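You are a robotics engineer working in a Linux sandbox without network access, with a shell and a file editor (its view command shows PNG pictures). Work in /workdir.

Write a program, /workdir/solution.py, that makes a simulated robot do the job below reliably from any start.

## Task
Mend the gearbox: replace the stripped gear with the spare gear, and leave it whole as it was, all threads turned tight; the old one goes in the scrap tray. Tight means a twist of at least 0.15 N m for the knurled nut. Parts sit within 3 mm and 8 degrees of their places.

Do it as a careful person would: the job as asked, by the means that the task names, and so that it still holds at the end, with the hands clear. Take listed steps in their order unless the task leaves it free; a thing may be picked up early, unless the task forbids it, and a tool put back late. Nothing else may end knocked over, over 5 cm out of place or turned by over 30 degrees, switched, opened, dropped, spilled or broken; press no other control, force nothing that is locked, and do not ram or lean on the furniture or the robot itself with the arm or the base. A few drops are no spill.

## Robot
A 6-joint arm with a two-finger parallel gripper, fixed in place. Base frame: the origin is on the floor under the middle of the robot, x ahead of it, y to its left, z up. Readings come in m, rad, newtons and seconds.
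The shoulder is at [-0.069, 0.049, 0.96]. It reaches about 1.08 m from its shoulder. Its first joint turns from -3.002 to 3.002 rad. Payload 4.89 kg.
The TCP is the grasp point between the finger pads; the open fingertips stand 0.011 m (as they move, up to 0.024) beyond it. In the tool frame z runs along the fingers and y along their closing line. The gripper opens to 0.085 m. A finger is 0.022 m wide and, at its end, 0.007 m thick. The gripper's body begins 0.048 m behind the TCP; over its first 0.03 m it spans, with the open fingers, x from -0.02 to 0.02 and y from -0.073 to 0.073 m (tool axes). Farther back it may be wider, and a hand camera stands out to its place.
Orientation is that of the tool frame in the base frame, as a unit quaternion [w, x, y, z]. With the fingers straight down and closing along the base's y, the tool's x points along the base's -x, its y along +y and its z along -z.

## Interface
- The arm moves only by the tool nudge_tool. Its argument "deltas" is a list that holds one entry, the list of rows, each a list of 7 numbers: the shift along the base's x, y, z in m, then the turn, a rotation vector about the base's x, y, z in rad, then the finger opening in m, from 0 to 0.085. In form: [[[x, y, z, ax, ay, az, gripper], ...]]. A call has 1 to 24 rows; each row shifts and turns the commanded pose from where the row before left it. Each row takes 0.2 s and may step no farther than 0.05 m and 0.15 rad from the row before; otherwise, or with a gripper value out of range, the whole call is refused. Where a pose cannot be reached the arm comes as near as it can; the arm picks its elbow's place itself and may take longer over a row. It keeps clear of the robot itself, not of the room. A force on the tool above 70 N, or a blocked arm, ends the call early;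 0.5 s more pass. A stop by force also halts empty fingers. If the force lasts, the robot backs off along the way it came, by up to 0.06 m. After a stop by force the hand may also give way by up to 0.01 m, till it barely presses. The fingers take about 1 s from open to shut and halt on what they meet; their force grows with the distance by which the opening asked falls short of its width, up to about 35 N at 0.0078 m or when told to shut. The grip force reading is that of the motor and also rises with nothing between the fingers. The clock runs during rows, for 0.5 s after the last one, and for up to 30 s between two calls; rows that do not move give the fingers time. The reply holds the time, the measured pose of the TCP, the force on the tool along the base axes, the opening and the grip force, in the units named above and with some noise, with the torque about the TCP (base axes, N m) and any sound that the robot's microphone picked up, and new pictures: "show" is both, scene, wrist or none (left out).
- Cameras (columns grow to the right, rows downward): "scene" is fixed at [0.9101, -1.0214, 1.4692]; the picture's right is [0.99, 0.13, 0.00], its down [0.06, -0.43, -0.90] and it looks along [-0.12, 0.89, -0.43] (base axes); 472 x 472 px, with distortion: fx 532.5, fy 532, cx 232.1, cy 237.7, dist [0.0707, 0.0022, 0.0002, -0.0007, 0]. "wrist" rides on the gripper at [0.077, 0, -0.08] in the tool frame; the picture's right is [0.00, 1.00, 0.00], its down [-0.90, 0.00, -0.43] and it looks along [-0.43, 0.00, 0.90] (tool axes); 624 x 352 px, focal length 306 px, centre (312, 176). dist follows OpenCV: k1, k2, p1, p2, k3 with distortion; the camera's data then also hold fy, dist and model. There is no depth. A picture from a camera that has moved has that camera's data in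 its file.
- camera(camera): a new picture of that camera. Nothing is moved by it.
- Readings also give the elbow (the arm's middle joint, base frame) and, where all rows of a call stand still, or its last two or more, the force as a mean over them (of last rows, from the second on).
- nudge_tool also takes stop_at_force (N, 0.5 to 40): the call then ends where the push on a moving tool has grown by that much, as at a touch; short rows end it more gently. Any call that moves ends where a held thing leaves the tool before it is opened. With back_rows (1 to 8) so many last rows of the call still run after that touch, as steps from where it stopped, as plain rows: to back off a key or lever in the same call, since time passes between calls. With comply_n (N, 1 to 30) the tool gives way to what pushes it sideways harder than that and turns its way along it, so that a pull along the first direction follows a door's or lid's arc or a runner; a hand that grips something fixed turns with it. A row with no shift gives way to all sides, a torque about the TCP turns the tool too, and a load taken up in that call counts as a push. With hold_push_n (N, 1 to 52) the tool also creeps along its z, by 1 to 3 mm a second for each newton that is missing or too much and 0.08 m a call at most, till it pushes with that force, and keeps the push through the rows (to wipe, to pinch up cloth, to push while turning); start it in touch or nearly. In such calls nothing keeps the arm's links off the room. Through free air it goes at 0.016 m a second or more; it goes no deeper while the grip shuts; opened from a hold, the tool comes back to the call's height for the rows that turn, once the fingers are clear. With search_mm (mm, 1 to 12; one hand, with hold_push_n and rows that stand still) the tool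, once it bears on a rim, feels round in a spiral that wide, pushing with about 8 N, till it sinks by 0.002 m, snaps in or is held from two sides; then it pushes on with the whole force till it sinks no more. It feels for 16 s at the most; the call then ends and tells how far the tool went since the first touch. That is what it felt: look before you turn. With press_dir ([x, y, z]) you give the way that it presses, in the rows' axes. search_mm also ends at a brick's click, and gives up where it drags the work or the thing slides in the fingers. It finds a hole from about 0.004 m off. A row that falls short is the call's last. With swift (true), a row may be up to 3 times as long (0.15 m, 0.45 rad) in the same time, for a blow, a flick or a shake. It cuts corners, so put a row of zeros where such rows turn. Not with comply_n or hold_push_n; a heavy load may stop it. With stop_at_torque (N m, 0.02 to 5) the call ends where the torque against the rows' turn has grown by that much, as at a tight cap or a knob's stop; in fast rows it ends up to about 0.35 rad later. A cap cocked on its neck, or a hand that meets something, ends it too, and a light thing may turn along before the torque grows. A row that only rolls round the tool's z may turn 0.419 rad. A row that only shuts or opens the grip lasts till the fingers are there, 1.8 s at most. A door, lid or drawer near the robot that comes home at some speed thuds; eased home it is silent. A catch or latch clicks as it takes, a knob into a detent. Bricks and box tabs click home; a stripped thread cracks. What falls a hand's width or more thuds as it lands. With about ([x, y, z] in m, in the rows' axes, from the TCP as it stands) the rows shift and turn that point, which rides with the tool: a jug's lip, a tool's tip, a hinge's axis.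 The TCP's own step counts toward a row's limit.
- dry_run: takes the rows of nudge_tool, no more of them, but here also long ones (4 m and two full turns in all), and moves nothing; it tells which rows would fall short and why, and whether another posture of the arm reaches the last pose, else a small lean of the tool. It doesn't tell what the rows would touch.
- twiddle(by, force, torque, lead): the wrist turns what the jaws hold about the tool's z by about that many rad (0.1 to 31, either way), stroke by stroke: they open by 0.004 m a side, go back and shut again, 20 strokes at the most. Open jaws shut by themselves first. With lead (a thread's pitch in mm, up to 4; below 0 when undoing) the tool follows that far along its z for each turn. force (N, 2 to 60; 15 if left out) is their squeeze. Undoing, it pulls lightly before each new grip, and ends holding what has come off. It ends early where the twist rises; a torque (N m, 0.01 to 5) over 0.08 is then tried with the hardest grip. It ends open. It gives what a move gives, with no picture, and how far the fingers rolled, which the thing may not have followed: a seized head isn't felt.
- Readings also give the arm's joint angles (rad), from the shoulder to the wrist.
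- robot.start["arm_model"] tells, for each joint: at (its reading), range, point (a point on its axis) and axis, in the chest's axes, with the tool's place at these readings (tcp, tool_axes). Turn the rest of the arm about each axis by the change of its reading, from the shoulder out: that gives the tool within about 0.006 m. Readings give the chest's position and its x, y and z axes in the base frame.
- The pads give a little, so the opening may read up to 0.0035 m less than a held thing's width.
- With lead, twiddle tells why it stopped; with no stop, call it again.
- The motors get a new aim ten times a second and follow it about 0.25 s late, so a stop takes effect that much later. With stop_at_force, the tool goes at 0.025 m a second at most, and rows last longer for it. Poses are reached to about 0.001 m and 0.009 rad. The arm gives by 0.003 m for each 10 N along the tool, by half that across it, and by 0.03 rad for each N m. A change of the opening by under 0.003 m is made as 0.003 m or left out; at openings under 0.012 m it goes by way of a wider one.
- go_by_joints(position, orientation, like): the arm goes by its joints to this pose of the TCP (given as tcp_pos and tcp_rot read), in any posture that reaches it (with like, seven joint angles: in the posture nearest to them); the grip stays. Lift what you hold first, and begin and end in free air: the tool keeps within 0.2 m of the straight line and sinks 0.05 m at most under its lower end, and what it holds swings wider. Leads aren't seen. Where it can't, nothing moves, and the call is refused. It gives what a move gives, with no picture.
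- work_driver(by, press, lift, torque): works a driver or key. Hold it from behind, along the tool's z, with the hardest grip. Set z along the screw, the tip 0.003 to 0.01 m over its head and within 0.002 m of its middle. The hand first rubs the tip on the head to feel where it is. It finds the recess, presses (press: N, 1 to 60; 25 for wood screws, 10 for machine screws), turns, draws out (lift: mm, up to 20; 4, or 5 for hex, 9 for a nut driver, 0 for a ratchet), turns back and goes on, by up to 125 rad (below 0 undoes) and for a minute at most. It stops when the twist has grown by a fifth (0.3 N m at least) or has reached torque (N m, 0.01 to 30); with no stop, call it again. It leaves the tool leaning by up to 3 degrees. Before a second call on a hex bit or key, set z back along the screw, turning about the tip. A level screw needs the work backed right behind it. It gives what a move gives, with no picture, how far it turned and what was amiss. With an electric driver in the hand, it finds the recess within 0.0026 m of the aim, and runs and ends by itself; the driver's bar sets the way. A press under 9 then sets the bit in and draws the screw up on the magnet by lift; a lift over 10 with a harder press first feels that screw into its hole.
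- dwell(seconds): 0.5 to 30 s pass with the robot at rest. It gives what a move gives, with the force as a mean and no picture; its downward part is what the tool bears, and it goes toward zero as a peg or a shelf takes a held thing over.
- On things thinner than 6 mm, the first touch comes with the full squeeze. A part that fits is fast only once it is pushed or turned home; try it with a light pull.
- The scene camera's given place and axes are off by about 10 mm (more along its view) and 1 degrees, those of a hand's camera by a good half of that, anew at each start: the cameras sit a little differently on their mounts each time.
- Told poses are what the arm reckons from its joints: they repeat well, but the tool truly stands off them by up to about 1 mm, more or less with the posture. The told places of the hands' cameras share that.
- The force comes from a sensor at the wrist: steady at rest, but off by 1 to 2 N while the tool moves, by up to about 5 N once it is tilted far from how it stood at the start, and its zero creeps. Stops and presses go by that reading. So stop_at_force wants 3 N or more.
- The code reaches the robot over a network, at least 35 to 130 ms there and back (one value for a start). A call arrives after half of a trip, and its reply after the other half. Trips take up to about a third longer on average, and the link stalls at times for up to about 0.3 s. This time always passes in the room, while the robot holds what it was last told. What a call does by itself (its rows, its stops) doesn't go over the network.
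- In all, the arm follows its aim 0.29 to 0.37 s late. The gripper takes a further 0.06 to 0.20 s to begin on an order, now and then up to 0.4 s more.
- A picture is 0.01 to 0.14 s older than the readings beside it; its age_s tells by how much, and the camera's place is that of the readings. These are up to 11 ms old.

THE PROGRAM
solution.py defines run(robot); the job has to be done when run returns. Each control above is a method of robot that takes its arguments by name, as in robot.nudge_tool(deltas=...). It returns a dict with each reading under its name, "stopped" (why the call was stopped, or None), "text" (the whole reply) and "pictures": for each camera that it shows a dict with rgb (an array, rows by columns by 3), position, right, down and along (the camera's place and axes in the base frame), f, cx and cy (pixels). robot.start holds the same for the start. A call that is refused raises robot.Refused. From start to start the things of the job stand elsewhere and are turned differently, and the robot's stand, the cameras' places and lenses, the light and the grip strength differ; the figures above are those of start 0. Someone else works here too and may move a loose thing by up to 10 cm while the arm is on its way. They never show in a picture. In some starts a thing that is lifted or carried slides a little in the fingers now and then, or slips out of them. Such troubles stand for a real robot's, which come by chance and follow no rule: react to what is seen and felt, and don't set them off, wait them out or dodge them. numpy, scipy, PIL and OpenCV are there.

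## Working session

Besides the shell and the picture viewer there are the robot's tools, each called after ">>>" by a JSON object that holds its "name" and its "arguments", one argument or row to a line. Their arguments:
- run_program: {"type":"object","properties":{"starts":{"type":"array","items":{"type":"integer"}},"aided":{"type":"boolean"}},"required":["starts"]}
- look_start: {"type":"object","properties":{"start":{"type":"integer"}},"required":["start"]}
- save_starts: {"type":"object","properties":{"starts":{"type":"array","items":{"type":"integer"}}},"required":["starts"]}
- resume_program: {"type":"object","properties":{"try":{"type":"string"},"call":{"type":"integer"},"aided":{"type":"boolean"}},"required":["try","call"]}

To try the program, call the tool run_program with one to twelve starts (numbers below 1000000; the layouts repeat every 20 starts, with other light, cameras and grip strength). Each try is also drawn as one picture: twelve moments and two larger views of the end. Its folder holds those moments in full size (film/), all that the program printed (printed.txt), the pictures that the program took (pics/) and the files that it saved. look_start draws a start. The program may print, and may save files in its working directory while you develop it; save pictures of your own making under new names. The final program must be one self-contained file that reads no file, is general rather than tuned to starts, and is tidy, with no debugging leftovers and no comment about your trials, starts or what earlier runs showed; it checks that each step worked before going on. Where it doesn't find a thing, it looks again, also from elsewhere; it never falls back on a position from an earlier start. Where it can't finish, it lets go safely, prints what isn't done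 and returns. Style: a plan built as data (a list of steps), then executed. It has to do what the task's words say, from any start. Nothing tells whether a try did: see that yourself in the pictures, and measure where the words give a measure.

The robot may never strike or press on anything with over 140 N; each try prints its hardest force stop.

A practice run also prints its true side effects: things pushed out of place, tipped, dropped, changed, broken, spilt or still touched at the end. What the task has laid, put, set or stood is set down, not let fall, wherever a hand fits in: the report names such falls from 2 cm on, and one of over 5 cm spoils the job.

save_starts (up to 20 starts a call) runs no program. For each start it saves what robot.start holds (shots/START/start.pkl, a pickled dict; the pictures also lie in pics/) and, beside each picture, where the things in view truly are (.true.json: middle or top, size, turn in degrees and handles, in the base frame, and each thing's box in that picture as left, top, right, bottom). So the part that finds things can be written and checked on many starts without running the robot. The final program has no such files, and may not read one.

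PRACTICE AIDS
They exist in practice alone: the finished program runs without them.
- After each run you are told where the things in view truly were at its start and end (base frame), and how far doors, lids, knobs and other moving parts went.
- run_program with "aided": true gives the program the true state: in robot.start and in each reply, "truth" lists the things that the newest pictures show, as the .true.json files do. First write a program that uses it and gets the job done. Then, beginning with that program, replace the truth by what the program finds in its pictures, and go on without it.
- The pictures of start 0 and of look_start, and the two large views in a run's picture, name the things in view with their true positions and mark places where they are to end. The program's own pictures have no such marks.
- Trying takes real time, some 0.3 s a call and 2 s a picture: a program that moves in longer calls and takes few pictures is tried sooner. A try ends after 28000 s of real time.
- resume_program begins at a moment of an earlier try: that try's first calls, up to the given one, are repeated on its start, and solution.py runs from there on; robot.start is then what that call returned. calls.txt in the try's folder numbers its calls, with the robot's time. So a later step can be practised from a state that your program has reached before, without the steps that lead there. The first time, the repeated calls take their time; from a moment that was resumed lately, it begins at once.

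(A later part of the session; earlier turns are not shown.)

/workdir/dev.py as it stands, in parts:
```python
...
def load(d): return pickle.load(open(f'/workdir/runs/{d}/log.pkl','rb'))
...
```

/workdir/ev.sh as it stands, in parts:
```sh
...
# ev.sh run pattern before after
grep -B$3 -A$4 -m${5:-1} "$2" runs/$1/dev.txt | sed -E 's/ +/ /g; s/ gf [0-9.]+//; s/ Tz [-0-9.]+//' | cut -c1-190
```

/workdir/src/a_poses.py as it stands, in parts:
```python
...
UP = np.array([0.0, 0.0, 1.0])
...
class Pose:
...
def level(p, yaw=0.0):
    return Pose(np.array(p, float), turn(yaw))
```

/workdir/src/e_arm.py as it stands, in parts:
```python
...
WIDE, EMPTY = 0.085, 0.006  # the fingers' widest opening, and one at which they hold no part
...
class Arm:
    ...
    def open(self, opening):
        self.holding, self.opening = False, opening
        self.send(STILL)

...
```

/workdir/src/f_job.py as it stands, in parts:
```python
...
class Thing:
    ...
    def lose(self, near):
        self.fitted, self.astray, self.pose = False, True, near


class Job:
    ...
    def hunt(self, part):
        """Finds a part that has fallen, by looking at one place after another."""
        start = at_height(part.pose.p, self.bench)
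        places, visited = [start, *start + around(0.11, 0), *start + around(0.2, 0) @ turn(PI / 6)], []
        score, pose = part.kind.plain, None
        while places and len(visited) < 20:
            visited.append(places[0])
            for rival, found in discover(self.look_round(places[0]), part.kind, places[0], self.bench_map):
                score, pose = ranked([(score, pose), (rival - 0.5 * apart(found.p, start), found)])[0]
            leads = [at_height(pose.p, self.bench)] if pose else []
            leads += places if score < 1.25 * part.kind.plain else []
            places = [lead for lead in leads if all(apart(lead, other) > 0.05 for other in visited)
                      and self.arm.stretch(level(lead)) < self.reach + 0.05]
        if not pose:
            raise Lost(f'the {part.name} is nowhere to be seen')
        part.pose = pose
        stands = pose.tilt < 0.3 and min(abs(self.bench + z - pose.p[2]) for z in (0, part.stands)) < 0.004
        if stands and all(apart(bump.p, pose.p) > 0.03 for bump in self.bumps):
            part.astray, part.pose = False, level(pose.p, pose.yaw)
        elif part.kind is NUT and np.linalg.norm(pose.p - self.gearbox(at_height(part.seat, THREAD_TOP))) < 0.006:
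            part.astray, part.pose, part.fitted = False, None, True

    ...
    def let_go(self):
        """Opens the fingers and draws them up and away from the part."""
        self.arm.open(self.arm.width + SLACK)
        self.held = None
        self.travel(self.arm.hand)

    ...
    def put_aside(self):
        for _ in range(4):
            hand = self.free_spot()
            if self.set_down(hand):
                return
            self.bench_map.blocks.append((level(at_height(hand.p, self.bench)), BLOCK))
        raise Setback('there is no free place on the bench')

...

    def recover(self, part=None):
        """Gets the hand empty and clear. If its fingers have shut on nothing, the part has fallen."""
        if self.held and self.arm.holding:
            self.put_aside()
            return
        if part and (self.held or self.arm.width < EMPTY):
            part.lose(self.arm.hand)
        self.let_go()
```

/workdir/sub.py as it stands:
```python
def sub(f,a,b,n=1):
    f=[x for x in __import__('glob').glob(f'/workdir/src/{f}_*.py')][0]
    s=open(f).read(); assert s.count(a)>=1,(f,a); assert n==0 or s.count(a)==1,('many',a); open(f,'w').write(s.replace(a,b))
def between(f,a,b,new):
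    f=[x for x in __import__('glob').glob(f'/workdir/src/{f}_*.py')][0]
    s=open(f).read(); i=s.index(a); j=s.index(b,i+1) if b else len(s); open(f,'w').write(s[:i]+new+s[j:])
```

>>> {"name": "run_program", "arguments": {
  "starts": [100,101,102,103,104,105,106,107,108,109,110,111],
  "aided": true
}}

```text
start 100: the program ran to its end; ended at 646 s after 394 calls; force stops 0; side effects: none; picture: runs/023_start100/film.png
truly, at the start (base frame, m): gearbox middle [0.732, 0.442, 0.789], turned -66.0 degrees; black gear middle [0.721, 0.467, 0.798], turned -66.0 degrees; metal gear middle [0.743, 0.418, 0.798], turned -66.0 degrees; spare gear middle [0.918, 0.318, 0.771], turned -64.0 degrees; gearbox bridge middle [0.732, 0.442, 0.815], turned -66.0 degrees; knurled nut middle [0.705, 0.503, 0.826], turned -66.0 degrees; knurled nut middle [0.759, 0.382, 0.826], turned -66.0 degrees; stripped gear middle [0.732, 0.442, 0.799], turned -66.0 degrees; scrap top [0.641, 0.642, 0.754], turned -24.0 degrees
truly, at the end (base frame, m): gearbox middle [0.733, 0.441, 0.789], turned -66.0 degrees; black gear middle [0.721, 0.465, 0.798], turned -66.0 degrees; metal gear middle [0.744, 0.416, 0.798], turned -66.0 degrees; spare gear middle [0.732, 0.441, 0.799], turned 32.0 degrees; gearbox bridge middle [0.733, 0.44, 0.815], turned -66.0 degrees; knurled nut middle [0.705, 0.501, 0.826], turned 122.0 degrees; knurled nut middle [0.76, 0.38, 0.826], turned 138.0 degrees; stripped gear middle [0.643, 0.643, 0.765], turned -135.0 degrees; scrap top [0.641, 0.642, 0.754], turned -24.0 degrees; scrap tray middle [0.641, 0.642, 0.762], turned -24.0 degrees; spares block middle [0.918, 0.318, 0.761], turned -64.0 degrees; solder reel middle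 [0.806, 0.63, 0.761], turned -45.0 degrees
truly, parts that move: brass wool slides from 0 (shut) to 12 (open) mm: -0 at the start, -0 to -0 on the way, -0 at the end
The gearbox is mended.
times [45, 156, 264, 291, 320, 363, 405, 521, 640, 646]

start 101: the program ran to its end; ended at 668 s after 416 calls; force stops 0; side effects: none; picture: runs/023_start101/film.png
truly, at the start (base frame, m): gearbox middle [0.621, 0.579, 0.789], turned -20.0 degrees; black gear middle [0.595, 0.588, 0.798], turned -20.0 degrees; metal gear middle [0.646, 0.57, 0.798], turned -20.0 degrees; spare gear middle [0.81, 0.48, 0.771], turned -34.0 degrees; gearbox bridge middle [0.621, 0.579, 0.815], turned -20.0 degrees; knurled nut middle [0.559, 0.602, 0.826], turned -20.0 degrees; knurled nut middle [0.683, 0.556, 0.826], turned -20.0 degrees; stripped gear middle [0.621, 0.579, 0.799], turned -20.0 degrees; scrap top [0.501, 0.784, 0.754], turned -68.0 degrees
truly, at the end (base frame, m): gearbox middle [0.621, 0.577, 0.789], turned -20.0 degrees; black gear middle [0.595, 0.586, 0.798], turned -20.0 degrees; metal gear middle [0.646, 0.568, 0.798], turned -20.0 degrees; spare gear middle [0.62, 0.577, 0.799], turned -86.0 degrees; gearbox bridge middle [0.62, 0.577, 0.815], turned -21.0 degrees; knurled nut middle [0.559, 0.6, 0.826], turned 98.0 degrees; knurled nut middle [0.682, 0.554, 0.826], turned -140.0 degrees; stripped gear middle [0.502, 0.783, 0.765], turned 58.0 degrees; scrap top [0.501, 0.784, 0.754], turned -68.0 degrees; spares block middle [0.81, 0.479, 0.761], turned -34.0 degrees; scrap tray middle [0.501, 0.784, 0.762], turned -68.0 degrees
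truly, parts that move: brass wool slides from 0 (shut) to 12 (open) mm: -0 at the start, -0 to -0 on the way, -0 at the end; rover switch turns from -10 (shut) to 10 (open) degrees: -10 at the start, -10 to -10 on the way, -10 at the end
The gearbox is mended.
times [46, 155, 267, 298, 332, 375, 412, 527, 662, 668]

start 102: the program ran to its end; ended at 673 s after 399 calls; force stops 0; side effects: none; picture: runs/023_start102/film.png
truly, at the start (base frame, m): gearbox middle [0.774, 0.432, 0.789], turned -66.0 degrees; black gear middle [0.763, 0.457, 0.798], turned -66.0 degrees; metal gear middle [0.785, 0.408, 0.798], turned -66.0 degrees; gearbox bridge middle [0.774, 0.432, 0.815], turned -66.0 degrees; knurled nut middle [0.747, 0.493, 0.826], turned -66.0 degrees; knurled nut middle [0.801, 0.372, 0.826], turned -66.0 degrees; stripped gear middle [0.774, 0.432, 0.799], turned -66.0 degrees; scrap top [0.636, 0.583, 0.754], turned -6.0 degrees
truly, at the end (base frame, m): gearbox middle [0.774, 0.432, 0.789], turned -66.0 degrees; black gear middle [0.763, 0.457, 0.798], turned -66.0 degrees; metal gear middle [0.785, 0.408, 0.798], turned -66.0 degrees; spare gear middle [0.774, 0.432, 0.799], turned 60.0 degrees; gearbox bridge middle [0.775, 0.432, 0.815], turned -66.0 degrees; knurled nut middle [0.747, 0.493, 0.826], turned 169.0 degrees; knurled nut middle [0.801, 0.372, 0.826], turned 133.0 degrees; stripped gear middle [0.637, 0.581, 0.765], turned -130.0 degrees; scrap top [0.636, 0.583, 0.754], turned -6.0 degrees; scrap tray middle [0.636, 0.583, 0.762], turned -6.0 degrees
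truly, parts that move: brass wool slides from 0 (shut) to 12 (open) mm: -0 at the start, -0 to -0 on the way, -0 at the end
The gearbox is mended.
times [49, 159, 268, 296, 326, 373, 428, 549, 668, 673]

start 103: the program ran to its end; ended at 634 s after 426 calls; force stops 0; side effects: none; picture: runs/023_start103/film.png
truly, at the start (base frame, m): gearbox middle [0.634, 0.55, 0.789], turned -60.0 degrees; black gear middle [0.62, 0.574, 0.798], turned -60.0 degrees; metal gear middle [0.647, 0.527, 0.798], turned -60.0 degrees; spare gear middle [0.852, 0.39, 0.771], turned -58.0 degrees; gearbox bridge middle [0.634, 0.55, 0.815], turned -60.0 degrees; knurled nut middle [0.601, 0.608, 0.826], turned -60.0 degrees; knurled nut middle [0.666, 0.493, 0.826], turned -60.0 degrees; stripped gear middle [0.634, 0.55, 0.799], turned -60.0 degrees; scrap top [0.482, 0.669, 0.754], turned -26.0 degrees
truly, at the end (base frame, m): gearbox middle [0.635, 0.551, 0.789], turned -61.0 degrees; black gear middle [0.622, 0.575, 0.798], turned -61.0 degrees; metal gear middle [0.648, 0.528, 0.798], turned -61.0 degrees; spare gear middle [0.635, 0.551, 0.799], turned 96.0 degrees; gearbox bridge middle [0.636, 0.551, 0.815], turned -61.0 degrees; knurled nut middle [0.603, 0.609, 0.826], turned 119.0 degrees; knurled nut middle [0.667, 0.493, 0.826], turned 127.0 degrees; stripped gear middle [0.485, 0.67, 0.765], turned -126.0 degrees; scrap top [0.482, 0.669, 0.754], turned -26.0 degrees; scrap tray middle [0.482, 0.669, 0.762], turned -26.0 degrees; lamp circuit board middle [0.774, 0.676, 0.761], turned -54.0 degrees; solder reel middle [0.7, 0.736, 0.761], turned -45.0 degrees
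truly, parts that move: brass wool slides from 0 (shut) to 12 (open) mm: -0 at the start, -0 to -0 on the way, -0 at the end; rover switch turns from -10 (shut) to 10 (open) degrees: -10 at the start, -10 to -10 on the way, -10 at the end
The gearbox is mended.
times [43, 146, 248, 275, 303, 344, 376, 483, 629, 634]

start 104: the program ran to its end; ended at 641 s after 409 calls; force stops 0; side effects: none; picture: runs/023_start104/film.png
truly, at the start (base frame, m): gearbox middle [0.725, 0.414, 0.789], turned -21.0 degrees; spare gear middle [0.847, 0.327, 0.771], turned -41.0 degrees; gearbox bridge middle [0.725, 0.414, 0.815], turned -21.0 degrees; knurled nut middle [0.664, 0.437, 0.826], turned -21.0 degrees; knurled nut middle [0.787, 0.39, 0.826], turned -21.0 degrees; scrap top [0.556, 0.606, 0.754], turned -27.0 degrees
truly, at the end (base frame, m): gearbox middle [0.726, 0.415, 0.789], turned -21.0 degrees; black gear middle [0.701, 0.425, 0.798], turned -21.0 degrees; metal gear middle [0.751, 0.406, 0.798], turned -21.0 degrees; spare gear middle [0.726, 0.416, 0.799], turned -56.0 degrees; gearbox bridge middle [0.727, 0.416, 0.815], turned -21.0 degrees; knurled nut middle [0.664, 0.439, 0.826], turned 35.0 degrees; knurled nut middle [0.788, 0.392, 0.826], turned -135.0 degrees; stripped gear middle [0.558, 0.608, 0.765], turned 48.0 degrees; scrap top [0.556, 0.606, 0.754], turned -27.0 degrees; spares block middle [0.847, 0.327, 0.761], turned -41.0 degrees; lamp circuit board middle [0.81, 0.569, 0.761], turned -54.0 degrees; pliers middle [0.913, 0.442, 0.758], turned -28.0 degrees; scrap tray middle [0.556, 0.606, 0.762], turned -27.0 degrees; solder reel middle [0.735, 0.629, 0.761], turned -45.0 degrees
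truly, parts that move: brass wool slides from 0 (shut) to 12 (open) mm: -0 at the start, -0 to -0 on the way, -0 at the end
The gearbox is mended.
times [46, 158, 262, 291, 325, 377, 415, 525, 636, 641]

start 105: the program ran to its end; ended at 801 s after 476 calls; force stops 1, the hardest at 70 N; side effects: none; picture: runs/023_start105/film.png
truly, at the start (base frame, m): gearbox middle [0.658, 0.554, 0.789], turned -67.0 degrees; black gear middle [0.648, 0.579, 0.798], turned -67.0 degrees; metal gear middle [0.668, 0.529, 0.798], turned -67.0 degrees; spare gear middle [0.841, 0.5, 0.771], turned -26.0 degrees; gearbox bridge middle [0.658, 0.554, 0.815], turned -67.0 degrees; knurled nut middle [0.633, 0.615, 0.826], turned -67.0 degrees; knurled nut middle [0.683, 0.493, 0.826], turned -67.0 degrees; stripped gear middle [0.658, 0.554, 0.799], turned -67.0 degrees; scrap top [0.583, 0.78, 0.754], turned -47.0 degrees
truly, at the end (base frame, m): gearbox middle [0.659, 0.556, 0.789], turned -68.0 degrees; black gear middle [0.649, 0.581, 0.798], turned -68.0 degrees; metal gear middle [0.669, 0.531, 0.798], turned -68.0 degrees; spare gear middle [0.659, 0.556, 0.799], turned 41.0 degrees; gearbox bridge middle [0.659, 0.556, 0.815], turned 112.0 degrees; knurled nut middle [0.634, 0.617, 0.826], turned 133.0 degrees; knurled nut middle [0.684, 0.495, 0.826], turned -53.0 degrees; stripped gear middle [0.579, 0.77, 0.765], turned -127.0 degrees; scrap top [0.583, 0.78, 0.754], turned -47.0 degrees; spares block middle [0.841, 0.5, 0.761], turned -26.0 degrees
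truly, parts that move: brass wool slides from 0 (shut) to 12 (open) mm: -0 at the start, -0 to -0 on the way, -0 at the end; rover switch turns from -10 (shut) to 10 (open) degrees: -10 at the start, -10 to -10 on the way, -10 at the end
Trying to put the bridge back: the bridge has slid in the fingers.
Trying to put the bridge back: it slipped out of the fingers.
Trying to put the bridge back: the bridge is no longer where it was.
The gearbox is mended.
times [49, 165, 279, 309, 353, 403, 541, 676, 794, 801]

start 106: the program ran to its end; ended at 788 s after 482 calls; force stops 0; side effects: none; picture: runs/023_start106/film.png
truly, at the start (base frame, m): gearbox middle [0.685, 0.327, 0.789], turned -90.0 degrees; black gear middle [0.685, 0.354, 0.798], turned -90.0 degrees; metal gear middle [0.684, 0.3, 0.798], turned -90.0 degrees; spare gear middle [0.865, 0.285, 0.771], turned -53.0 degrees; gearbox bridge middle [0.685, 0.327, 0.815], turned -90.0 degrees; knurled nut middle [0.685, 0.393, 0.826], turned -90.0 degrees; knurled nut middle [0.684, 0.261, 0.826], turned -90.0 degrees; stripped gear middle [0.685, 0.327, 0.799], turned -90.0 degrees; scrap top [0.473, 0.568, 0.754], turned -25.0 degrees; scrap tray middle [0.473, 0.568, 0.762], turned -25.0 degrees; board brush middle [0.467, 0.801, 0.755], turned -37.0 degrees; solder reel middle [0.7, 0.594, 0.761], turned -45.0 degrees
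truly, at the end (base frame, m): gearbox middle [0.684, 0.328, 0.789], turned -90.0 degrees; black gear middle [0.684, 0.355, 0.798], turned -90.0 degrees; metal gear middle [0.684, 0.301, 0.798], turned -90.0 degrees; spare gear middle [0.684, 0.328, 0.799], turned 66.0 degrees; gearbox bridge middle [0.685, 0.328, 0.815], turned -90.0 degrees; knurled nut middle [0.685, 0.394, 0.826], turned 91.0 degrees; knurled nut middle [0.684, 0.262, 0.826], turned -98.0 degrees; stripped gear middle [0.474, 0.568, 0.765], turned -130.0 degrees; scrap top [0.473, 0.568, 0.754], turned -25.0 degrees; spares block middle [0.865, 0.285, 0.761], turned -54.0 degrees; pliers middle [0.877, 0.407, 0.758], turned -28.0 degrees; lamp circuit board middle [0.774, 0.534, 0.761], turned -54.0 degrees; solder reel middle [0.7, 0.594, 0.761], turned -45.0 degrees
truly, parts that move: brass wool slides from 0 (shut) to 12 (open) mm: -0 at the start, -0 to -0 on the way, -0 at the end; rover switch turns from -10 (shut) to 10 (open) degrees: -10 at the start, -10 to -10 on the way, -10 at the end
Trying to unscrew the first nut: it slipped out of the fingers.
The gearbox is mended.
times [51, 274, 382, 408, 437, 492, 530, 664, 783, 788]

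start 107: the program ran to its end; ended at 954 s after 566 calls; force stops 0; side effects: none; picture: runs/023_start107/film.png
truly, at the start (base frame, m): gearbox middle [0.667, 0.338, 0.789], turned -57.0 degrees; metal gear middle [0.682, 0.315, 0.798], turned -57.0 degrees; spare gear middle [0.857, 0.248, 0.771], turned -34.0 degrees; gearbox bridge middle [0.667, 0.338, 0.815], turned -57.0 degrees; knurled nut middle [0.632, 0.393, 0.826], turned -57.0 degrees; knurled nut middle [0.703, 0.282, 0.826], turned -57.0 degrees; stripped gear middle [0.667, 0.338, 0.799], turned -57.0 degrees; scrap top [0.557, 0.59, 0.754], turned -73.0 degrees
truly, at the end (base frame, m): gearbox middle [0.668, 0.338, 0.789], turned -58.0 degrees; black gear middle [0.653, 0.361, 0.798], turned -58.0 degrees; metal gear middle [0.682, 0.315, 0.798], turned -58.0 degrees; spare gear middle [0.668, 0.338, 0.799], turned -148.0 degrees; gearbox bridge middle [0.668, 0.338, 0.815], turned -58.0 degrees; knurled nut middle [0.633, 0.394, 0.826], turned -145.0 degrees; knurled nut middle [0.703, 0.282, 0.826], turned 163.0 degrees; stripped gear middle [0.558, 0.588, 0.765], turned 46.0 degrees; scrap top [0.557, 0.59, 0.754], turned -73.0 degrees; lamp circuit board middle [0.81, 0.499, 0.761], turned -54.0 degrees; spares block middle [0.857, 0.247, 0.761], turned -33.0 degrees; solder reel middle [0.735, 0.559, 0.761], turned -45.0 degrees; pliers middle [0.913, 0.371, 0.758], turned -28.0 degrees; scrap tray middle [0.557, 0.59, 0.762], turned -73.0 degrees
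truly, parts that move: brass wool slides from 0 (shut) to 12 (open) mm: -0 at the start, -0 to -0 on the way, -0 at the end
Trying to put the spare gear on the axle: it slipped out of the fingers.
Trying to screw the second nut tight: it slipped out of the fingers.
The gearbox is mended.
times [50, 156, 264, 295, 329, 486, 522, 660, 948, 954]

start 108: the program ran to its end; ended at 693 s after 422 calls; force stops 0; side effects: none; picture: runs/023_start108/film.png
truly, at the start (base frame, m): gearbox middle [0.699, 0.351, 0.789], turned -30.0 degrees; black gear middle [0.676, 0.364, 0.798], turned -30.0 degrees; metal gear middle [0.723, 0.338, 0.798], turned -30.0 degrees; spare gear middle [0.898, 0.27, 0.771], turned -6.0 degrees; gearbox bridge middle [0.699, 0.351, 0.815], turned -30.0 degrees; knurled nut middle [0.642, 0.384, 0.826], turned -30.0 degrees; knurled nut middle [0.756, 0.318, 0.826], turned -30.0 degrees; stripped gear middle [0.699, 0.351, 0.799], turned -30.0 degrees; scrap top [0.528, 0.56, 0.754], turned -47.0 degrees; scrap tray middle [0.528, 0.56, 0.762], turned -47.0 degrees
truly, at the end (base frame, m): gearbox middle [0.7, 0.35, 0.789], turned -30.0 degrees; black gear middle [0.677, 0.364, 0.798], turned -30.0 degrees; metal gear middle [0.724, 0.337, 0.798], turned -30.0 degrees; spare gear middle [0.701, 0.35, 0.799], turned -67.0 degrees; gearbox bridge middle [0.701, 0.35, 0.815], turned -30.0 degrees; knurled nut middle [0.643, 0.383, 0.826], turned 25.0 degrees; knurled nut middle [0.758, 0.317, 0.826], turned -139.0 degrees; stripped gear middle [0.529, 0.561, 0.765], turned 23.0 degrees; scrap top [0.528, 0.56, 0.754], turned -47.0 degrees; spares block middle [0.898, 0.27, 0.761], turned -6.0 degrees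; lamp circuit board middle [0.845, 0.534, 0.761], turned -54.0 degrees; solder reel middle [0.771, 0.594, 0.761], turned -45.0 degrees; pliers middle [0.948, 0.406, 0.758], turned -28.0 degrees; scrap tray middle [0.528, 0.56, 0.762], turned -47.0 degrees
truly, parts that move: brass wool slides from 0 (shut) to 12 (open) mm: -0 at the start, -0 to -0 on the way, -0 at the end
Trying to put the spare gear on the axle: it slipped out of the fingers.
The gearbox is mended.
times [46, 151, 259, 289, 318, 417, 456, 573, 688, 693]

start 109: the program ran to its end; ended at 733 s after 463 calls; force stops 0; side effects: none; picture: runs/023_start109/film.png
truly, at the start (base frame, m): gearbox middle [0.728, 0.388, 0.789], turned -16.0 degrees; black gear middle [0.702, 0.395, 0.798], turned -16.0 degrees; metal gear middle [0.754, 0.381, 0.798], turned -16.0 degrees; spare gear middle [0.863, 0.276, 0.771], turned -51.0 degrees; gearbox bridge middle [0.728, 0.388, 0.815], turned -16.0 degrees; knurled nut middle [0.665, 0.406, 0.826], turned -16.0 degrees; knurled nut middle [0.792, 0.37, 0.826], turned -16.0 degrees; stripped gear middle [0.728, 0.388, 0.799], turned -16.0 degrees; scrap top [0.618, 0.577, 0.754], turned -7.0 degrees; scrap tray middle [0.618, 0.577, 0.762], turned -7.0 degrees
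truly, at the end (base frame, m): gearbox middle [0.726, 0.388, 0.789], turned -15.0 degrees; black gear middle [0.7, 0.395, 0.798], turned -15.0 degrees; metal gear middle [0.752, 0.381, 0.798], turned -15.0 degrees; spare gear middle [0.726, 0.388, 0.799], turned -79.0 degrees; gearbox bridge middle [0.726, 0.388, 0.815], turned 165.0 degrees; knurled nut middle [0.663, 0.406, 0.826], turned 62.0 degrees; knurled nut middle [0.79, 0.37, 0.826], turned -121.0 degrees; stripped gear middle [0.619, 0.575, 0.765], turned 43.0 degrees; scrap top [0.618, 0.577, 0.754], turned -7.0 degrees; spares block middle [0.863, 0.276, 0.761], turned -51.0 degrees; scrap tray middle [0.618, 0.577, 0.762], turned -7.0 degrees; lamp circuit board middle [0.845, 0.534, 0.761], turned -54.0 degrees; solder reel middle [0.771, 0.594, 0.761], turned -45.0 degrees; pliers middle [0.948, 0.406, 0.758], turned -28.0 degrees
truly, parts that move: brass wool slides from 0 (shut) to 12 (open) mm: -0 at the start, -0 to -0 on the way, -0 at the end; rover switch turns from -10 (shut) to 10 (open) degrees: -10 at the start, -10 to -10 on the way, -10 at the end
Trying to put the bridge back: the bridge is no longer where it was.
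Trying to put the bridge back: it slipped out of the fingers.
The gearbox is mended.
times [45, 153, 264, 294, 324, 371, 503, 616, 728, 733]

start 110: the program ran to its end; ended at 799 s after 485 calls; force stops 0; side effects: none; picture: runs/023_start110/film.png
truly, at the start (base frame, m): gearbox middle [0.632, 0.521, 0.789], turned -70.0 degrees; black gear middle [0.623, 0.547, 0.798], turned -70.0 degrees; metal gear middle [0.642, 0.496, 0.798], turned -70.0 degrees; spare gear middle [0.81, 0.434, 0.771], turned -47.0 degrees; gearbox bridge middle [0.632, 0.521, 0.815], turned -70.0 degrees; knurled nut middle [0.61, 0.583, 0.826], turned -70.0 degrees; knurled nut middle [0.655, 0.459, 0.826], turned -70.0 degrees; stripped gear middle [0.632, 0.521, 0.799], turned -70.0 degrees
truly, at the end (base frame, m): gearbox middle [0.633, 0.524, 0.789], turned -70.0 degrees; black gear middle [0.624, 0.549, 0.798], turned -70.0 degrees; metal gear middle [0.642, 0.499, 0.798], turned -70.0 degrees; spare gear middle [0.633, 0.524, 0.799], turned 36.0 degrees; gearbox bridge middle [0.633, 0.524, 0.815], turned -70.0 degrees; knurled nut middle [0.61, 0.586, 0.826], turned -37.0 degrees; knurled nut middle [0.655, 0.462, 0.826], turned -158.0 degrees; stripped gear middle [0.506, 0.691, 0.765], turned -114.0 degrees; scrap top [0.507, 0.692, 0.754], turned -77.0 degrees; scrap tray middle [0.507, 0.692, 0.762], turned -77.0 degrees; spares block middle [0.81, 0.435, 0.761], turned -46.0 degrees; pliers middle [0.842, 0.583, 0.758], turned -28.0 degrees; lamp circuit board middle [0.739, 0.711, 0.761], turned -54.0 degrees
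truly, parts that move: brass wool slides from 0 (shut) to 12 (open) mm: -0 at the start, -0 to -0 on the way, -0 at the end; right drive wheel turns from 0 (shut) to 360 (open) degrees: 0 at the start, 0 to 0 on the way, 0 at the end
Trying to unscrew the second nut: it slipped out of the fingers.
Trying to screw the first nut tight: the first nut is no longer where it was.
The gearbox is mended.
times [44, 156, 389, 415, 444, 486, 522, 675, 794, 799]

start 111: the program ran to its end; ended at 666 s after 435 calls; force stops 0; side effects: none; picture: runs/023_start111/film.png
truly, at the start (base frame, m): gearbox middle [0.756, 0.496, 0.789], turned -45.0 degrees; black gear middle [0.737, 0.515, 0.798], turned -45.0 degrees; metal gear middle [0.775, 0.476, 0.798], turned -45.0 degrees; spare gear middle [0.955, 0.412, 0.771], turned -28.0 degrees; gearbox bridge middle [0.756, 0.496, 0.815], turned -45.0 degrees; knurled nut middle [0.71, 0.543, 0.826], turned -45.0 degrees; knurled nut middle [0.803, 0.449, 0.826], turned -45.0 degrees; stripped gear middle [0.756, 0.496, 0.799], turned -45.0 degrees; scrap top [0.604, 0.679, 0.754], turned -44.0 degrees
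truly, at the end (base frame, m): gearbox middle [0.756, 0.497, 0.789], turned -46.0 degrees; black gear middle [0.737, 0.516, 0.798], turned -46.0 degrees; metal gear middle [0.775, 0.477, 0.798], turned -46.0 degrees; spare gear middle [0.756, 0.497, 0.799], turned -99.0 degrees; gearbox bridge middle [0.756, 0.497, 0.815], turned -46.0 degrees; knurled nut middle [0.71, 0.544, 0.826], turned -19.0 degrees; knurled nut middle [0.802, 0.449, 0.826], turned -164.0 degrees; stripped gear middle [0.606, 0.681, 0.765], turned 48.0 degrees; scrap top [0.604, 0.679, 0.754], turned -44.0 degrees; scrap tray middle [0.604, 0.679, 0.762], turned -44.0 degrees
truly, parts that move: brass wool slides from 0 (shut) to 12 (open) mm: -0 at the start, -0 to -0 on the way, -0 at the end; rover switch turns from -10 (shut) to 10 (open) degrees: -10 at the start, -10 to -10 on the way, -10 at the end
The gearbox is mended.
times [44, 148, 252, 282, 314, 394, 433, 550, 660, 666]
```

```bash
cd /workdir; awk '/STEP put the bridge back/{p=1} /STEP screw the first/{p=0} p' runs/023_start105/dev.txt | grep -vE "TRUE (red|blue|yellow|white|black|metal|lamp|solder|pliers|scrap|spare|knurled|stripped|rover|board|brass|insul|screwd)" | sed -E 's/ +/ /g; s/ gf [0-9.]+//; s/ Tz [-0-9.]+//' | cut -c1-190 | head -90; grep -n "70 N\|force on the tool" runs/023_start105/calls.txt | head
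```

```text
[403.2] STEP put the bridge back
[405.2] travel<travel<look_from<sight_thing [594.6, 646.1, 871.9] q7 -0.991 w 0.06 F [0.0, -0.7, 0.8] 
[406.2] picture<look<look_from<sight_thing [594.6, 646.2, 871.9] q7 -0.991 w 0.06 F [-0.1, -0.7, 0.6] 
[406.2] LOOK 29 look_from<sight_thing<pick_up<take 
[406.2] locate blue 1 reach 0.020 0.71(0.96) 0.16(0.45) 0.12(0.43) -> ([544.9, 639.4, 748.6], -82.25, 'off', [-0.1, -0.1, -0.0], 'tilt', 0.0) 0.2s
[412.3] travel<travel<pick_up<take [544.5, 640.2, 871.6] q7 2.211 w 0.06 F [0.2, -1.0, 0.5] 
[415.9] feel<pick_up<take<fit_part [545.4, 640.1, 809.9] q7 2.213 w 0.06 F [-0.4, -0.6, 1.1] 
[416.9] picture<look<pick_up<take [545.4, 640.2, 809.9] q7 2.213 w 0.06 F [-0.7, -0.3, 1.0] 
[416.9] LOOK 30 pick_up<take<fit_part 
[416.9] locate blue 1 reach 0.012 0.68(0.91) -> ([544.6, 639.6, 748.4], -82.2, 'off', [-0.2, 0.2, -0.2], 'tilt', 0.0) 0.1s
[416.9] triangulate [544.7, 639.5, 748.2] 0.93
[418.4] feel<reach_round<pick_up<take [544.5, 640.1, 803.8] q7 2.213 w 0.04 F [-0.5, -0.4, 0.9] 
[420.4] feel<reach_round<pick_up<take [544.5, 640.1, 773.9] q7 2.204 w 0.04 F [-0.1, -0.6, 1.3] 
[421.9] open<shut<lift<pick_up [544.5, 640.0, 773.9] q7 2.204 w 0.026 F [-0.2, -0.6, 1.6] 
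[422.9] picture<look<lift<pick_up [544.5, 640.0, 773.9] q7 2.204 w 0.026 F [-0.2, -0.6, 1.7] 
[422.9] locate whatever 1 reach 0.006 0.57(0.85) -> ([544.9, 639.4, 748.2], -81.91, 'off', [0.4, -0.1, 0.0], 'tilt', 0.0) 0.1s
[422.9] LOOK 31 lift<pick_up<take<fit_part grip [-1.5, 0.0, -25.6] -> [-1.3, 0.3, -25.6] yaw -0.002 tilt 0.077
[422.9] TRUE gearbox bridge (0.545, 0.638, 0.754) -82.0 0 in hand [0.5, 0.2, -20.0]
[424.4] feel<lift<pick_up<take [544.5, 639.8, 778.3] q7 2.204 w 0.026 F [-0.8, -0.3, 0.8] 
[428.4] travel<travel<look_from<sight_gearbox [694.9, 572.3, 874.5] q7 1.773 w 0.026 F [-0.8, -0.5, 0.1] 
[429.4] picture<look<look_from<sight_gearbox [694.8, 572.3, 874.5] q7 1.773 w 0.026 F [-0.6, -0.2, 0.0] 
[429.4] locate whatever 1 reach 0.006 0.09(0.34) -> ([694.3, 571.7, 848.8], -67.83, 'off', [-1.0, -0.1, -0.0], 'tilt', 0.0) 0.1s
[429.4] SETBACK the bridge has slid in the fingers
[429.4] LOOK 32 look_from<sight_gearbox<slide_on<fit_part grip [-1.3, 0.3, -25.6] -> [-1.6, -0.7, -25.6] yaw -0.009 tilt 0.077
[429.4] TRUE gearbox bridge (0.695, 0.571, 0.848) -67.0 3 in hand [-0.8, -0.2, -26.5]
[432.6] travel<travel<set_down<put_aside [535.4, 602.8, 874.2] q7 1.667 w 0.026 F [-0.1, -0.5, -0.2] 
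[437.1] feel<set_down<put_aside<recover [535.6, 603.1, 786.3] q7 1.658 w 0.026 F [-0.4, -0.4, 0.4] 
[439.4] feel<set_down<put_aside<recover [535.7, 603.4, 781.6] q7 1.658 w 0.0 F [0.1, -1.0, 2.7] stopped in row 8: the force on the tool passed its limit at 70 N (the 
[439.4] SETBACK it slipped out of the fingers
[440.6] open<let_go<recover [535.8, 603.8, 782.0] q7 1.66 w 0.0136 F [0.0, -0.4, 4.4] 
[443.0] travel<travel<let_go<recover [535.7, 603.7, 912.6] q7 1.66 w 0.014 F [-0.6, -0.5, 0.5] 
[447.4] travel<travel<look_from<look_round [530.8, 573.4, 947.9] q7 -0.712 w 0.0704 F [-0.8, -0.2, 0.3] 
[448.5] picture<look<look_from<look_round [530.9, 573.8, 948.2] q7 -0.71 w 0.0704 F [-0.1, -0.6, 0.1] 
[448.5] LOOK 33 look_from<look_round<hunt<take 
[448.5] TRUE gearbox bridge (0.535, 0.601, 0.754) -51.0 0 
[451.9] travel<travel<look_from<look_round [506.1, 597.3, 948.5] q7 0.539 w 0.0704 F [0.1, -0.8, 1.0] 
[452.9] picture<look<look_from<look_round [506.4, 597.1, 948.6] q7 0.538 w 0.0704 F [0.0, -0.6, 0.4] 
[452.9] LOOK 34 look_from<look_round<hunt<take 
[458.1] travel<travel<look_from<look_round [561.9, 588.2, 948.7] q7 -1.925 w 0.0704 F [-0.6, 0.2, 1.1] 
[459.2] picture<look<look_from<look_round [561.6, 588.2, 948.8] q7 -1.923 w 0.0704 F [-0.6, -0.2, 1.2] 
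[459.2] LOOK 35 look_from<look_round<hunt<take 
[459.2] DISCOVER bridge at [535.7, 603.4, 748.6] 2.04@4 2.02@3 2.02@5 -> [536.0, 602.8, 752.8] 6.6s
[468.2] travel<travel<look_from<sight_thing [575.0, 634.0, 872.6] q7 -1.52 w 0.0604 F [-0.3, 0.0, 0.9] 
[469.3] picture<look<look_from<sight_thing [575.2, 633.8, 872.3] q7 -1.522 w 0.0604 F [-0.4, -0.3, 1.1] 
[469.3] LOOK 36 look_from<sight_thing<pick_up<take 
[469.3] locate blue 1 reach 0.020 0.71(0.94) 0.38(0.72) 0.24(0.61) -> ([535.9, 602.5, 748.4], 128.82, 'off', [-0.4, -0.5, -0.2], 'tilt', 0.0) 0.2s
[471.4] travel<travel<pick_up<take [535.3, 602.4, 871.9] q7 -1.518 w 0.0604 F [-0.1, -0.2, 0.7] 
[474.9] feel<pick_up<take<fit_part [536.5, 602.5, 808.3] q7 -1.52 w 0.0604 F [-0.3, -0.6, 1.0] 
[475.9] picture<look<pick_up<take [536.5, 602.5, 808.3] q7 -1.52 w 0.0604 F [-0.1, -0.6, 1.0] 
[475.9] LOOK 37 pick_up<take<fit_part 
[475.9] TRUE gearbox bridge (0.51, 0.645, 0.754) -51.0 0 
[475.9] locate blue 1 reach 0.012 0.12(0.44) -> None 0.1s
[475.9] SETBACK the bridge is no longer where it was
[477.5] open<let_go<recover [536.4, 602.5, 808.3] q7 -1.52 w 0.0744 F [-0.6, -0.8, 1.4] 
[479.4] travel<travel<let_go<recover [536.1, 603.2, 872.5] q7 -1.52 w 0.0744 F [-0.3, -0.5, 0.0] 
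[481.0] travel<travel<look_from<sight_thing [575.4, 632.8, 871.2] q7 -1.531 w 0.0604 F [0.2, -0.9, 0.6] 
[482.3] picture<look<look_from<sight_thing [575.2, 633.3, 871.3] q7 -1.531 w 0.0604 F [-0.4, -0.6, 0.9] 
[482.3] LOOK 38 look_from<sight_thing<pick_up<take 
[482.3] locate blue 1 reach 0.020 0.14(0.43) 0.06(0.38) 0.14(0.44) -> None 0.1s
[486.5] travel<travel<look_from<search [523.6, 492.7, 989.1] q7 -0.138 w 0.0852 F [0.0, -0.1, 0.9] 
[487.5] picture<look<look_from<search [523.7, 492.7, 989.0] q7 -0.138 w 0.0852 F [-0.1, -0.1, 0.5] 
[487.5] LOOK 39 look_from<search<sight_thing<pick_up 
[487.5] locate blue 1 reach 0.314 0.61(0.97) 0.21(0.62) 0.12(0.55) -> ([510.6, 647.0, 748.2], 129.35, 'off', [-74.0, 106.7, -0.4], 'tilt', 0.0) 0.7s
[491.6] travel<travel<look_from<sight_thing [548.4, 677.8, 872.2] q7 -1.468 w 0.0604 F [-0.1, -0.7, 0.3] 
[492.7] picture<look<look_from<sight_thing [548.5, 677.7, 872.1] q7 -1.468 w 0.0604 F [0.1, -0.6, 0.7] 
[492.7] LOOK 40 look_from<sight_thing<pick_up<take 
[492.7] locate blue 1 reach 0.020 0.70(0.94) 0.38(0.72) 0.24(0.59) -> ([510.9, 646.6, 748.5], 129.33, 'off', [0.4, -0.4, -0.1], 'tilt', 0.0) 0.2s
[494.6] travel<travel<pick_up<take [511.2, 646.6, 872.3] q7 -1.471 w 0.0604 F [-0.4, -0.1, 0.6] 
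[498.1] feel<pick_up<take<fit_part [511.2, 647.4, 807.8] q7 -1.463 w 0.0604 F [0.2, -0.4, 0.6] 
[499.1] picture<look<pick_up<take [511.2, 647.3, 807.8] q7 -1.463 w 0.0604 F [-0.2, -0.2, 0.7] 
[499.1] LOOK 41 pick_up<take<fit_part 
[499.1] locate blue 1 reach 0.012 0.72(0.97) -> ([510.5, 646.9, 748.6], 129.3, 'off', [-0.4, 0.3, 0.0], 'tilt', 0.0) 0.1s
[499.1] triangulate [510.6, 646.8, 748.4] 0.9
[501.1] feel<reach_round<pick_up<take [510.6, 646.7, 803.8] q7 -1.473 w 0.0404 F [-0.1, -0.6, 0.9] 
[503.4] feel<reach_round<pick_up<take [510.4, 646.5, 773.2] q7 -1.461 w 0.0404 F [-0.2, -0.5, 1.0] 
[504.8] open<shut<lift<pick_up [510.4, 646.5, 773.1] q7 -1.461 w 0.026 F [-0.1, -0.5, 1.2] 
[505.8] picture<look<lift<pick_up [510.4, 646.4, 773.2] q7 -1.461 w 0.026 F [-0.6, -0.6, 1.1] 
[505.8] locate whatever 1 reach 0.006 0.60(0.87) -> ([511.1, 646.8, 748.5], 129.29, 'off', [0.8, 0.4, 0.0], 'tilt', 0.0) 0.1s
[505.8] LOOK 42 lift<pick_up<take<fit_part grip [0.2, -0.0, -24.7] -> [0.0, -0.8, -24.7] yaw 0.004 tilt 0.006
[505.8] TRUE gearbox bridge (0.511, 0.646, 0.754) -51.0 0 in hand [-0.6, -0.2, -19.2]
[507.3] feel<lift<pick_up<take [510.5, 646.5, 777.2] q7 -1.461 w 0.026 F [0.2, -0.2, -0.6] 
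[513.2] travel<travel<look_from<sight_gearbox [644.3, 592.7, 874.0] q7 0.845 w 0.026 F [-0.5, -0.5, 0.5] 
[515.5] travel<travel<look_from<sight_gearbox [696.5, 571.4, 873.8] q7 1.744 w 0.026 F [-0.3, -0.6, 0.0] 
[516.6] picture<look<look_from<sight_gearbox [696.6, 571.4, 874.0] q7 1.744 w 0.026 F [-0.3, -0.3, 0.1] 
[516.6] locate whatever 1 reach 0.006 0.58(0.87) -> ([696.8, 572.7, 849.3], -66.79, 'off', [0.9, 1.6, -0.0], 'tilt', 0.0) 0.1s
[516.6] LOOK 43 look_from<sight_gearbox<slide_on<fit_part grip [0.0, -0.8, -24.7] -> [-1.0, 0.6, -24.7] yaw 0.004 tilt 0.006
[516.6] TRUE gearbox bridge (0.697, 0.572, 0.855) 113.0 0 in hand [-0.3, 0.6, -19.0]
[516.6] locate grey 14 reach 0.012 0.40(0.77) -> ([658.7, 555.9, 748.6], -67.27, 'off', [-0.1, -0.2, 0.0], 'tilt', 0.0) 0.1s
[518.2] travel<travel<look_from<slide_on [658.8, 554.8, 873.2] q7 1.759 w 0.026 F [-0.6, -0.7, -0.1] 
[519.3] picture<look<look_from<slide_on [658.3, 554.7, 873.5] q7 1.759 w 0.026 F [-0.4, -0.4, -0.4] 
```

```bash
cd /workdir; python - <<'E'
from sub import *
sub('f',"""        part.pose = pose
        stands = ""","""        if part.kind.period and pose.R[:, 0] @ part.pose.R[:, 0] < 0:
            pose = pose @ level(0 * UP, part.kind.period)
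        part.pose = pose
        stands = """)
between('f',"    def recover(self, part=None):",None,'''    def recover(self, part=None):
        """Gets the hand empty and clear. If its fingers have shut on nothing, the part has fallen."""
        arm = self.arm
        if self.held and arm.holding:
            self.put_aside()
            return
        if self.held:
            self.held.lose(arm.hand @ self.grip)
        elif part and arm.width < EMPTY:
            part.lose(Pose(arm.hand.p, (part.pose or self.gearbox).R))
        self.let_go()
''')
E
ls runs/023_start105; head -c 1500 runs/023_start105/calls.txt; echo; cat runs/023_start*/calls.txt | grep -oiE "crack[a-z]*|thud[a-z]*|click[a-z]*" | sort | uniq -c; for d in runs/023_start*; do echo $d $(awk '/tighten/{if(match($0,/Tz [-0-9.]+/)){v=substr($0,RSTART+3,RLENGTH-3)}} /STEP (screw the second|take the hand)/{printf v" "}' $d/dev.txt); done
```

```text
calls.txt
dev.txt
film
film.png
log.pkl
pics
printed.txt
solution.py
1 0.1 s dry_run
2 1.8 s nudge_tool
3 2.8 s nudge_tool
4 4.8 s dry_run
5 7.0 s nudge_tool
6 8.1 s nudge_tool
7 9.6 s dry_run
8 10.8 s nudge_tool
9 11.8 s nudge_tool
10 13.6 s dry_run
11 16.9 s nudge_tool
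12 17.9 s nudge_tool
13 19.6 s dry_run
14 22.9 s nudge_tool
15 24.0 s nudge_tool
16 25.9 s dry_run
17 29.2 s nudge_tool
18 30.3 s nudge_tool
19 31.9 s dry_run
20 35.1 s nudge_tool
21 36.1 s nudge_tool
22 37.8 s dry_run
23 40.1 s nudge_tool
24 41.2 s nudge_tool
25 42.0 s dry_run
26 43.1 s nudge_tool
27 44.1 s nudge_tool
28 45.9 s nudge_tool
29 46.2 s dry_run
30 47.6 s nudge_tool
31 48.7 s nudge_tool
32 49.0 s dry_run
33 49.1 s dry_run
34 49.2 s dry_run
35 49.4 s dry_run
36 49.5 s dry_run
37 49.6 s dry_run
38 49.8 s dry_run
39 50.0 s dry_run
40 50.2 s dry_run
41 52.3 s nudge_tool
42 53.4 s nudge_tool
43 55.4 s nudge_tool
44 57.5 s nudge_tool
45 58.5 s nudge_tool
46 59.6 s nudge_tool
47 60.6 s nudge_tool
48 62.9 s nudge_tool
49 64.3 s nudge_tool
50 68.0 s nudge_tool
51 69.5 s nudge_tool
52 73.2 s nudge_tool
53 74.8 s nudge_tool
54 78.5 s nudge_tool
55 79.9 s nudge_tool
56 83.6 s nudge_tool
57 85.0 s nudge_tool
58 88.8 s nudge_tool
59 90.2 s nudge_tool
60 94.0 s nudge_tool
61 95.5 s nudge_tool
62 99.3 s nudge_tool
63 100.8 s nudge_tool
64 104.5 s nudge_tool
65 106.0 s nudge_tool
66 109.6 s nudge_tool
67 111.1 s nudge_tool
68 114.8 s nudge_tool
69 116.3 s nudge_tool
70 120.0 s nudge_tool
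71 121.3 s nudge_tool
72 125.1 s nudge_tool
73 126.5 s nudge_tool
74 130.2 s nudge_tool
75 131.
runs/023_start100 0.2 0.24
runs/023_start101 0.19 0.27
runs/023_start102 0.23 0.21
runs/023_start103 0.21 0.24
runs/023_start104 0.21 0.22
runs/023_start105 0.22 0.2
runs/023_start106 0.27 0.2
runs/023_start107 0.27 0.28
runs/023_start108 0.22 0.22
runs/023_start109 0.36 0.23
runs/023_start110 0.21 0.29
runs/023_start111 0.22 0.21
```

View /workdir/runs/023_start107/film.png

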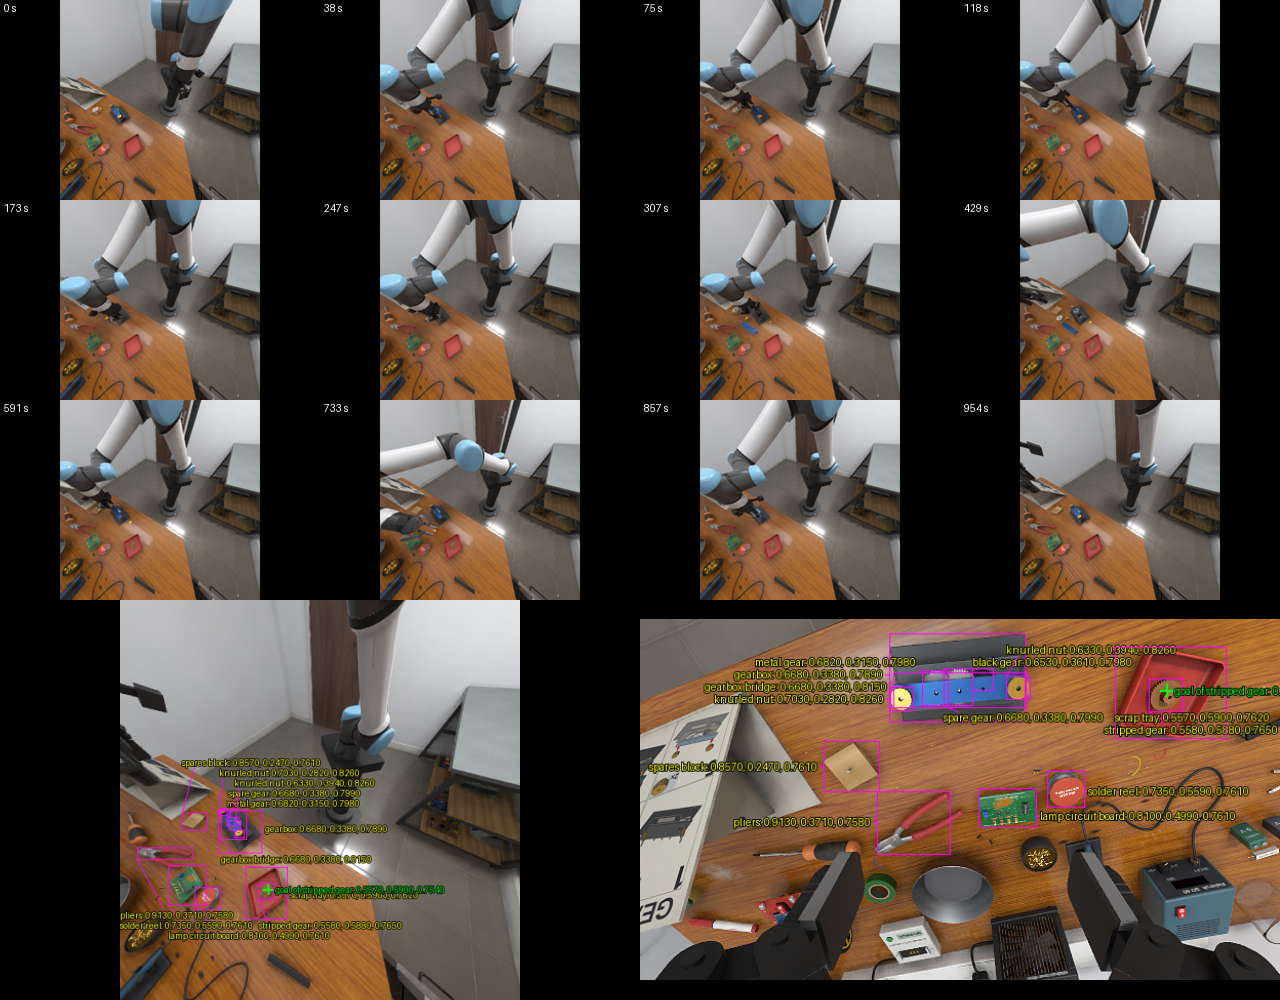

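```bash
cd /workdir; ls pics tmp | head -60; ls runs | head -30; python - <<'E'
import json,glob
best=[]
for f in glob.glob('runs/00*/pics/*.json'):
    try: d=json.load(open(f))
    except Exception: continue
    if isinstance(d,dict) and 'along' in d and 'wrist' in f: best.append((d['along'][2],f))
print(sorted(best)[-8:])
E
grep -E "tighten|run_down" runs/023_start101/dev.txt | sed -E 's/ +/ /g' | cut -c1-170 | awk '/tighten/{c++} {a[NR]=$0} END{for(i=1;i<=NR;i++) if(a[i]~/tighten/||a[i+1]~/tighten/||a[i+2]~/tighten/) print a[i]}'
```

```text
pics:

tmp:
a.txt
all0.png
all1.png
b.txt
cal0.pkl
cal008.pkl
cal0b.pkl
probe2.py
prof
s.png
s0.4.png
s0.png
s1.png
s2.png
s4.png
sa.png
sb.png
sc.png
sh.png
shp.png
sp.png
t11_0.pkl
t11_1.pkl
tmpA.png
tmpB.png
truth.txt
z.png
002_start1
003_start0
004_start0
005_start0
006_start0
007_start1
007_start2
008_start22
008_start23
008_start24
008_start25
008_start26
008_start27
008_start28
008_start29
008_start31
008_start33
008_start35
008_start39
009_start0
010_start0
011_start0
012_start0
013_start0
014_start0
015_start40
015_start43
015_start51
015_start55
016_start44
[(-0.7344, 'runs/008_start28/pics/015_wrist.json'), (-0.7335, 'runs/008_start23/pics/015_wrist.json'), (-0.7313, 'runs/008_start25/pics/015_wrist.json'), (-0.5064, 'runs/006_start0/pics/067_wrist.json'), (-0.5051, 'runs/009_start0/pics/081_wrist.json'), (-0.5038, 'runs/006_start0/pics/089_wrist.json'), (-0.5031, 'runs/009_start0/pics/109_wrist.json'), (-0.5012, 'runs/003_start0/pics/014_wrist.json')]
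[516.1] roll_by<stroke<run_down<screw_on [682.9, 555.3, 844.5] q7 1.737 w 0.0228 gf 43.2 F [0.3, 0.5, 0.6] Tz -0.11 stopped in row 14: the torque grew by the amount asked
[517.3] open<stroke<run_down<screw_on [682.9, 555.3, 844.5] q7 1.656 w 0.0336 gf 0.1 F [0.9, 0.2, 0.7] Tz 0.0 
[519.4] roll_by<tighten<screw_on [683.0, 555.3, 844.7] q7 -1.0 w 0.0336 gf 0.0 F [0.4, 0.1, 0.5] Tz -0.02 
[520.9] open<shut<tighten<screw_on [683.0, 555.4, 844.7] q7 -1.0 w 0.0231 gf 42.7 F [1.2, -0.6, 0.6] Tz -0.02 
[522.1] roll_by<tighten<screw_on [683.0, 555.5, 844.6] q7 -0.949 w 0.0228 gf 43.4 F [0.7, 0.0, 0.7] Tz 0.19 
[649.0] roll_by<stroke<run_down<screw_on [559.0, 600.1, 844.4] q7 -1.08 w 0.0228 gf 43.2 F [0.6, 1.0, 0.4] Tz -0.05 stopped in row 6: the torque grew by the amount asked;
[650.2] open<stroke<run_down<screw_on [558.9, 600.2, 844.4] q7 -1.119 w 0.0336 gf 0.0 F [0.5, -0.2, 0.6] Tz 0.02 
[651.1] roll_by<tighten<screw_on [558.8, 600.1, 844.4] q7 -1.002 w 0.0336 gf 0.0 F [0.3, -0.2, 0.8] Tz 0.02 
[652.4] open<shut<tighten<screw_on [558.8, 600.1, 844.6] q7 -1.002 w 0.0231 gf 43.0 F [0.1, 0.0, 1.3] Tz 0.02 
[653.4] roll_by<tighten<screw_on [558.8, 600.1, 844.5] q7 -0.941 w 0.0231 gf 42.6 F [0.7, 0.2, 0.9] Tz 0.1 
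[654.3] roll_by<tighten<screw_on [558.7, 600.1, 844.5] q7 -0.887 w 0.0231 gf 43.0 F [0.4, -0.3, 1.5] Tz 0.14 
[655.2] roll_by<tighten<screw_on [558.7, 600.1, 844.5] q7 -0.827 w 0.0231 gf 43.2 F [-0.6, -0.4, 1.1] Tz 0.15 
[656.1] roll_by<tighten<screw_on [558.7, 600.1, 844.5] q7 -0.77 w 0.0231 gf 42.9 F [-0.9, 0.0, 1.1] Tz 0.19 
[657.1] roll_by<tighten<screw_on [558.7, 600.2, 844.5] q7 -0.712 w 0.0231 gf 43.2 F [0.6, -0.1, 0.8] Tz 0.17 
[658.0] roll_by<tighten<screw_on [558.7, 600.2, 844.5] q7 -0.651 w 0.0231 gf 43.2 F [0.0, -1.0, 1.6] Tz 0.27 
```

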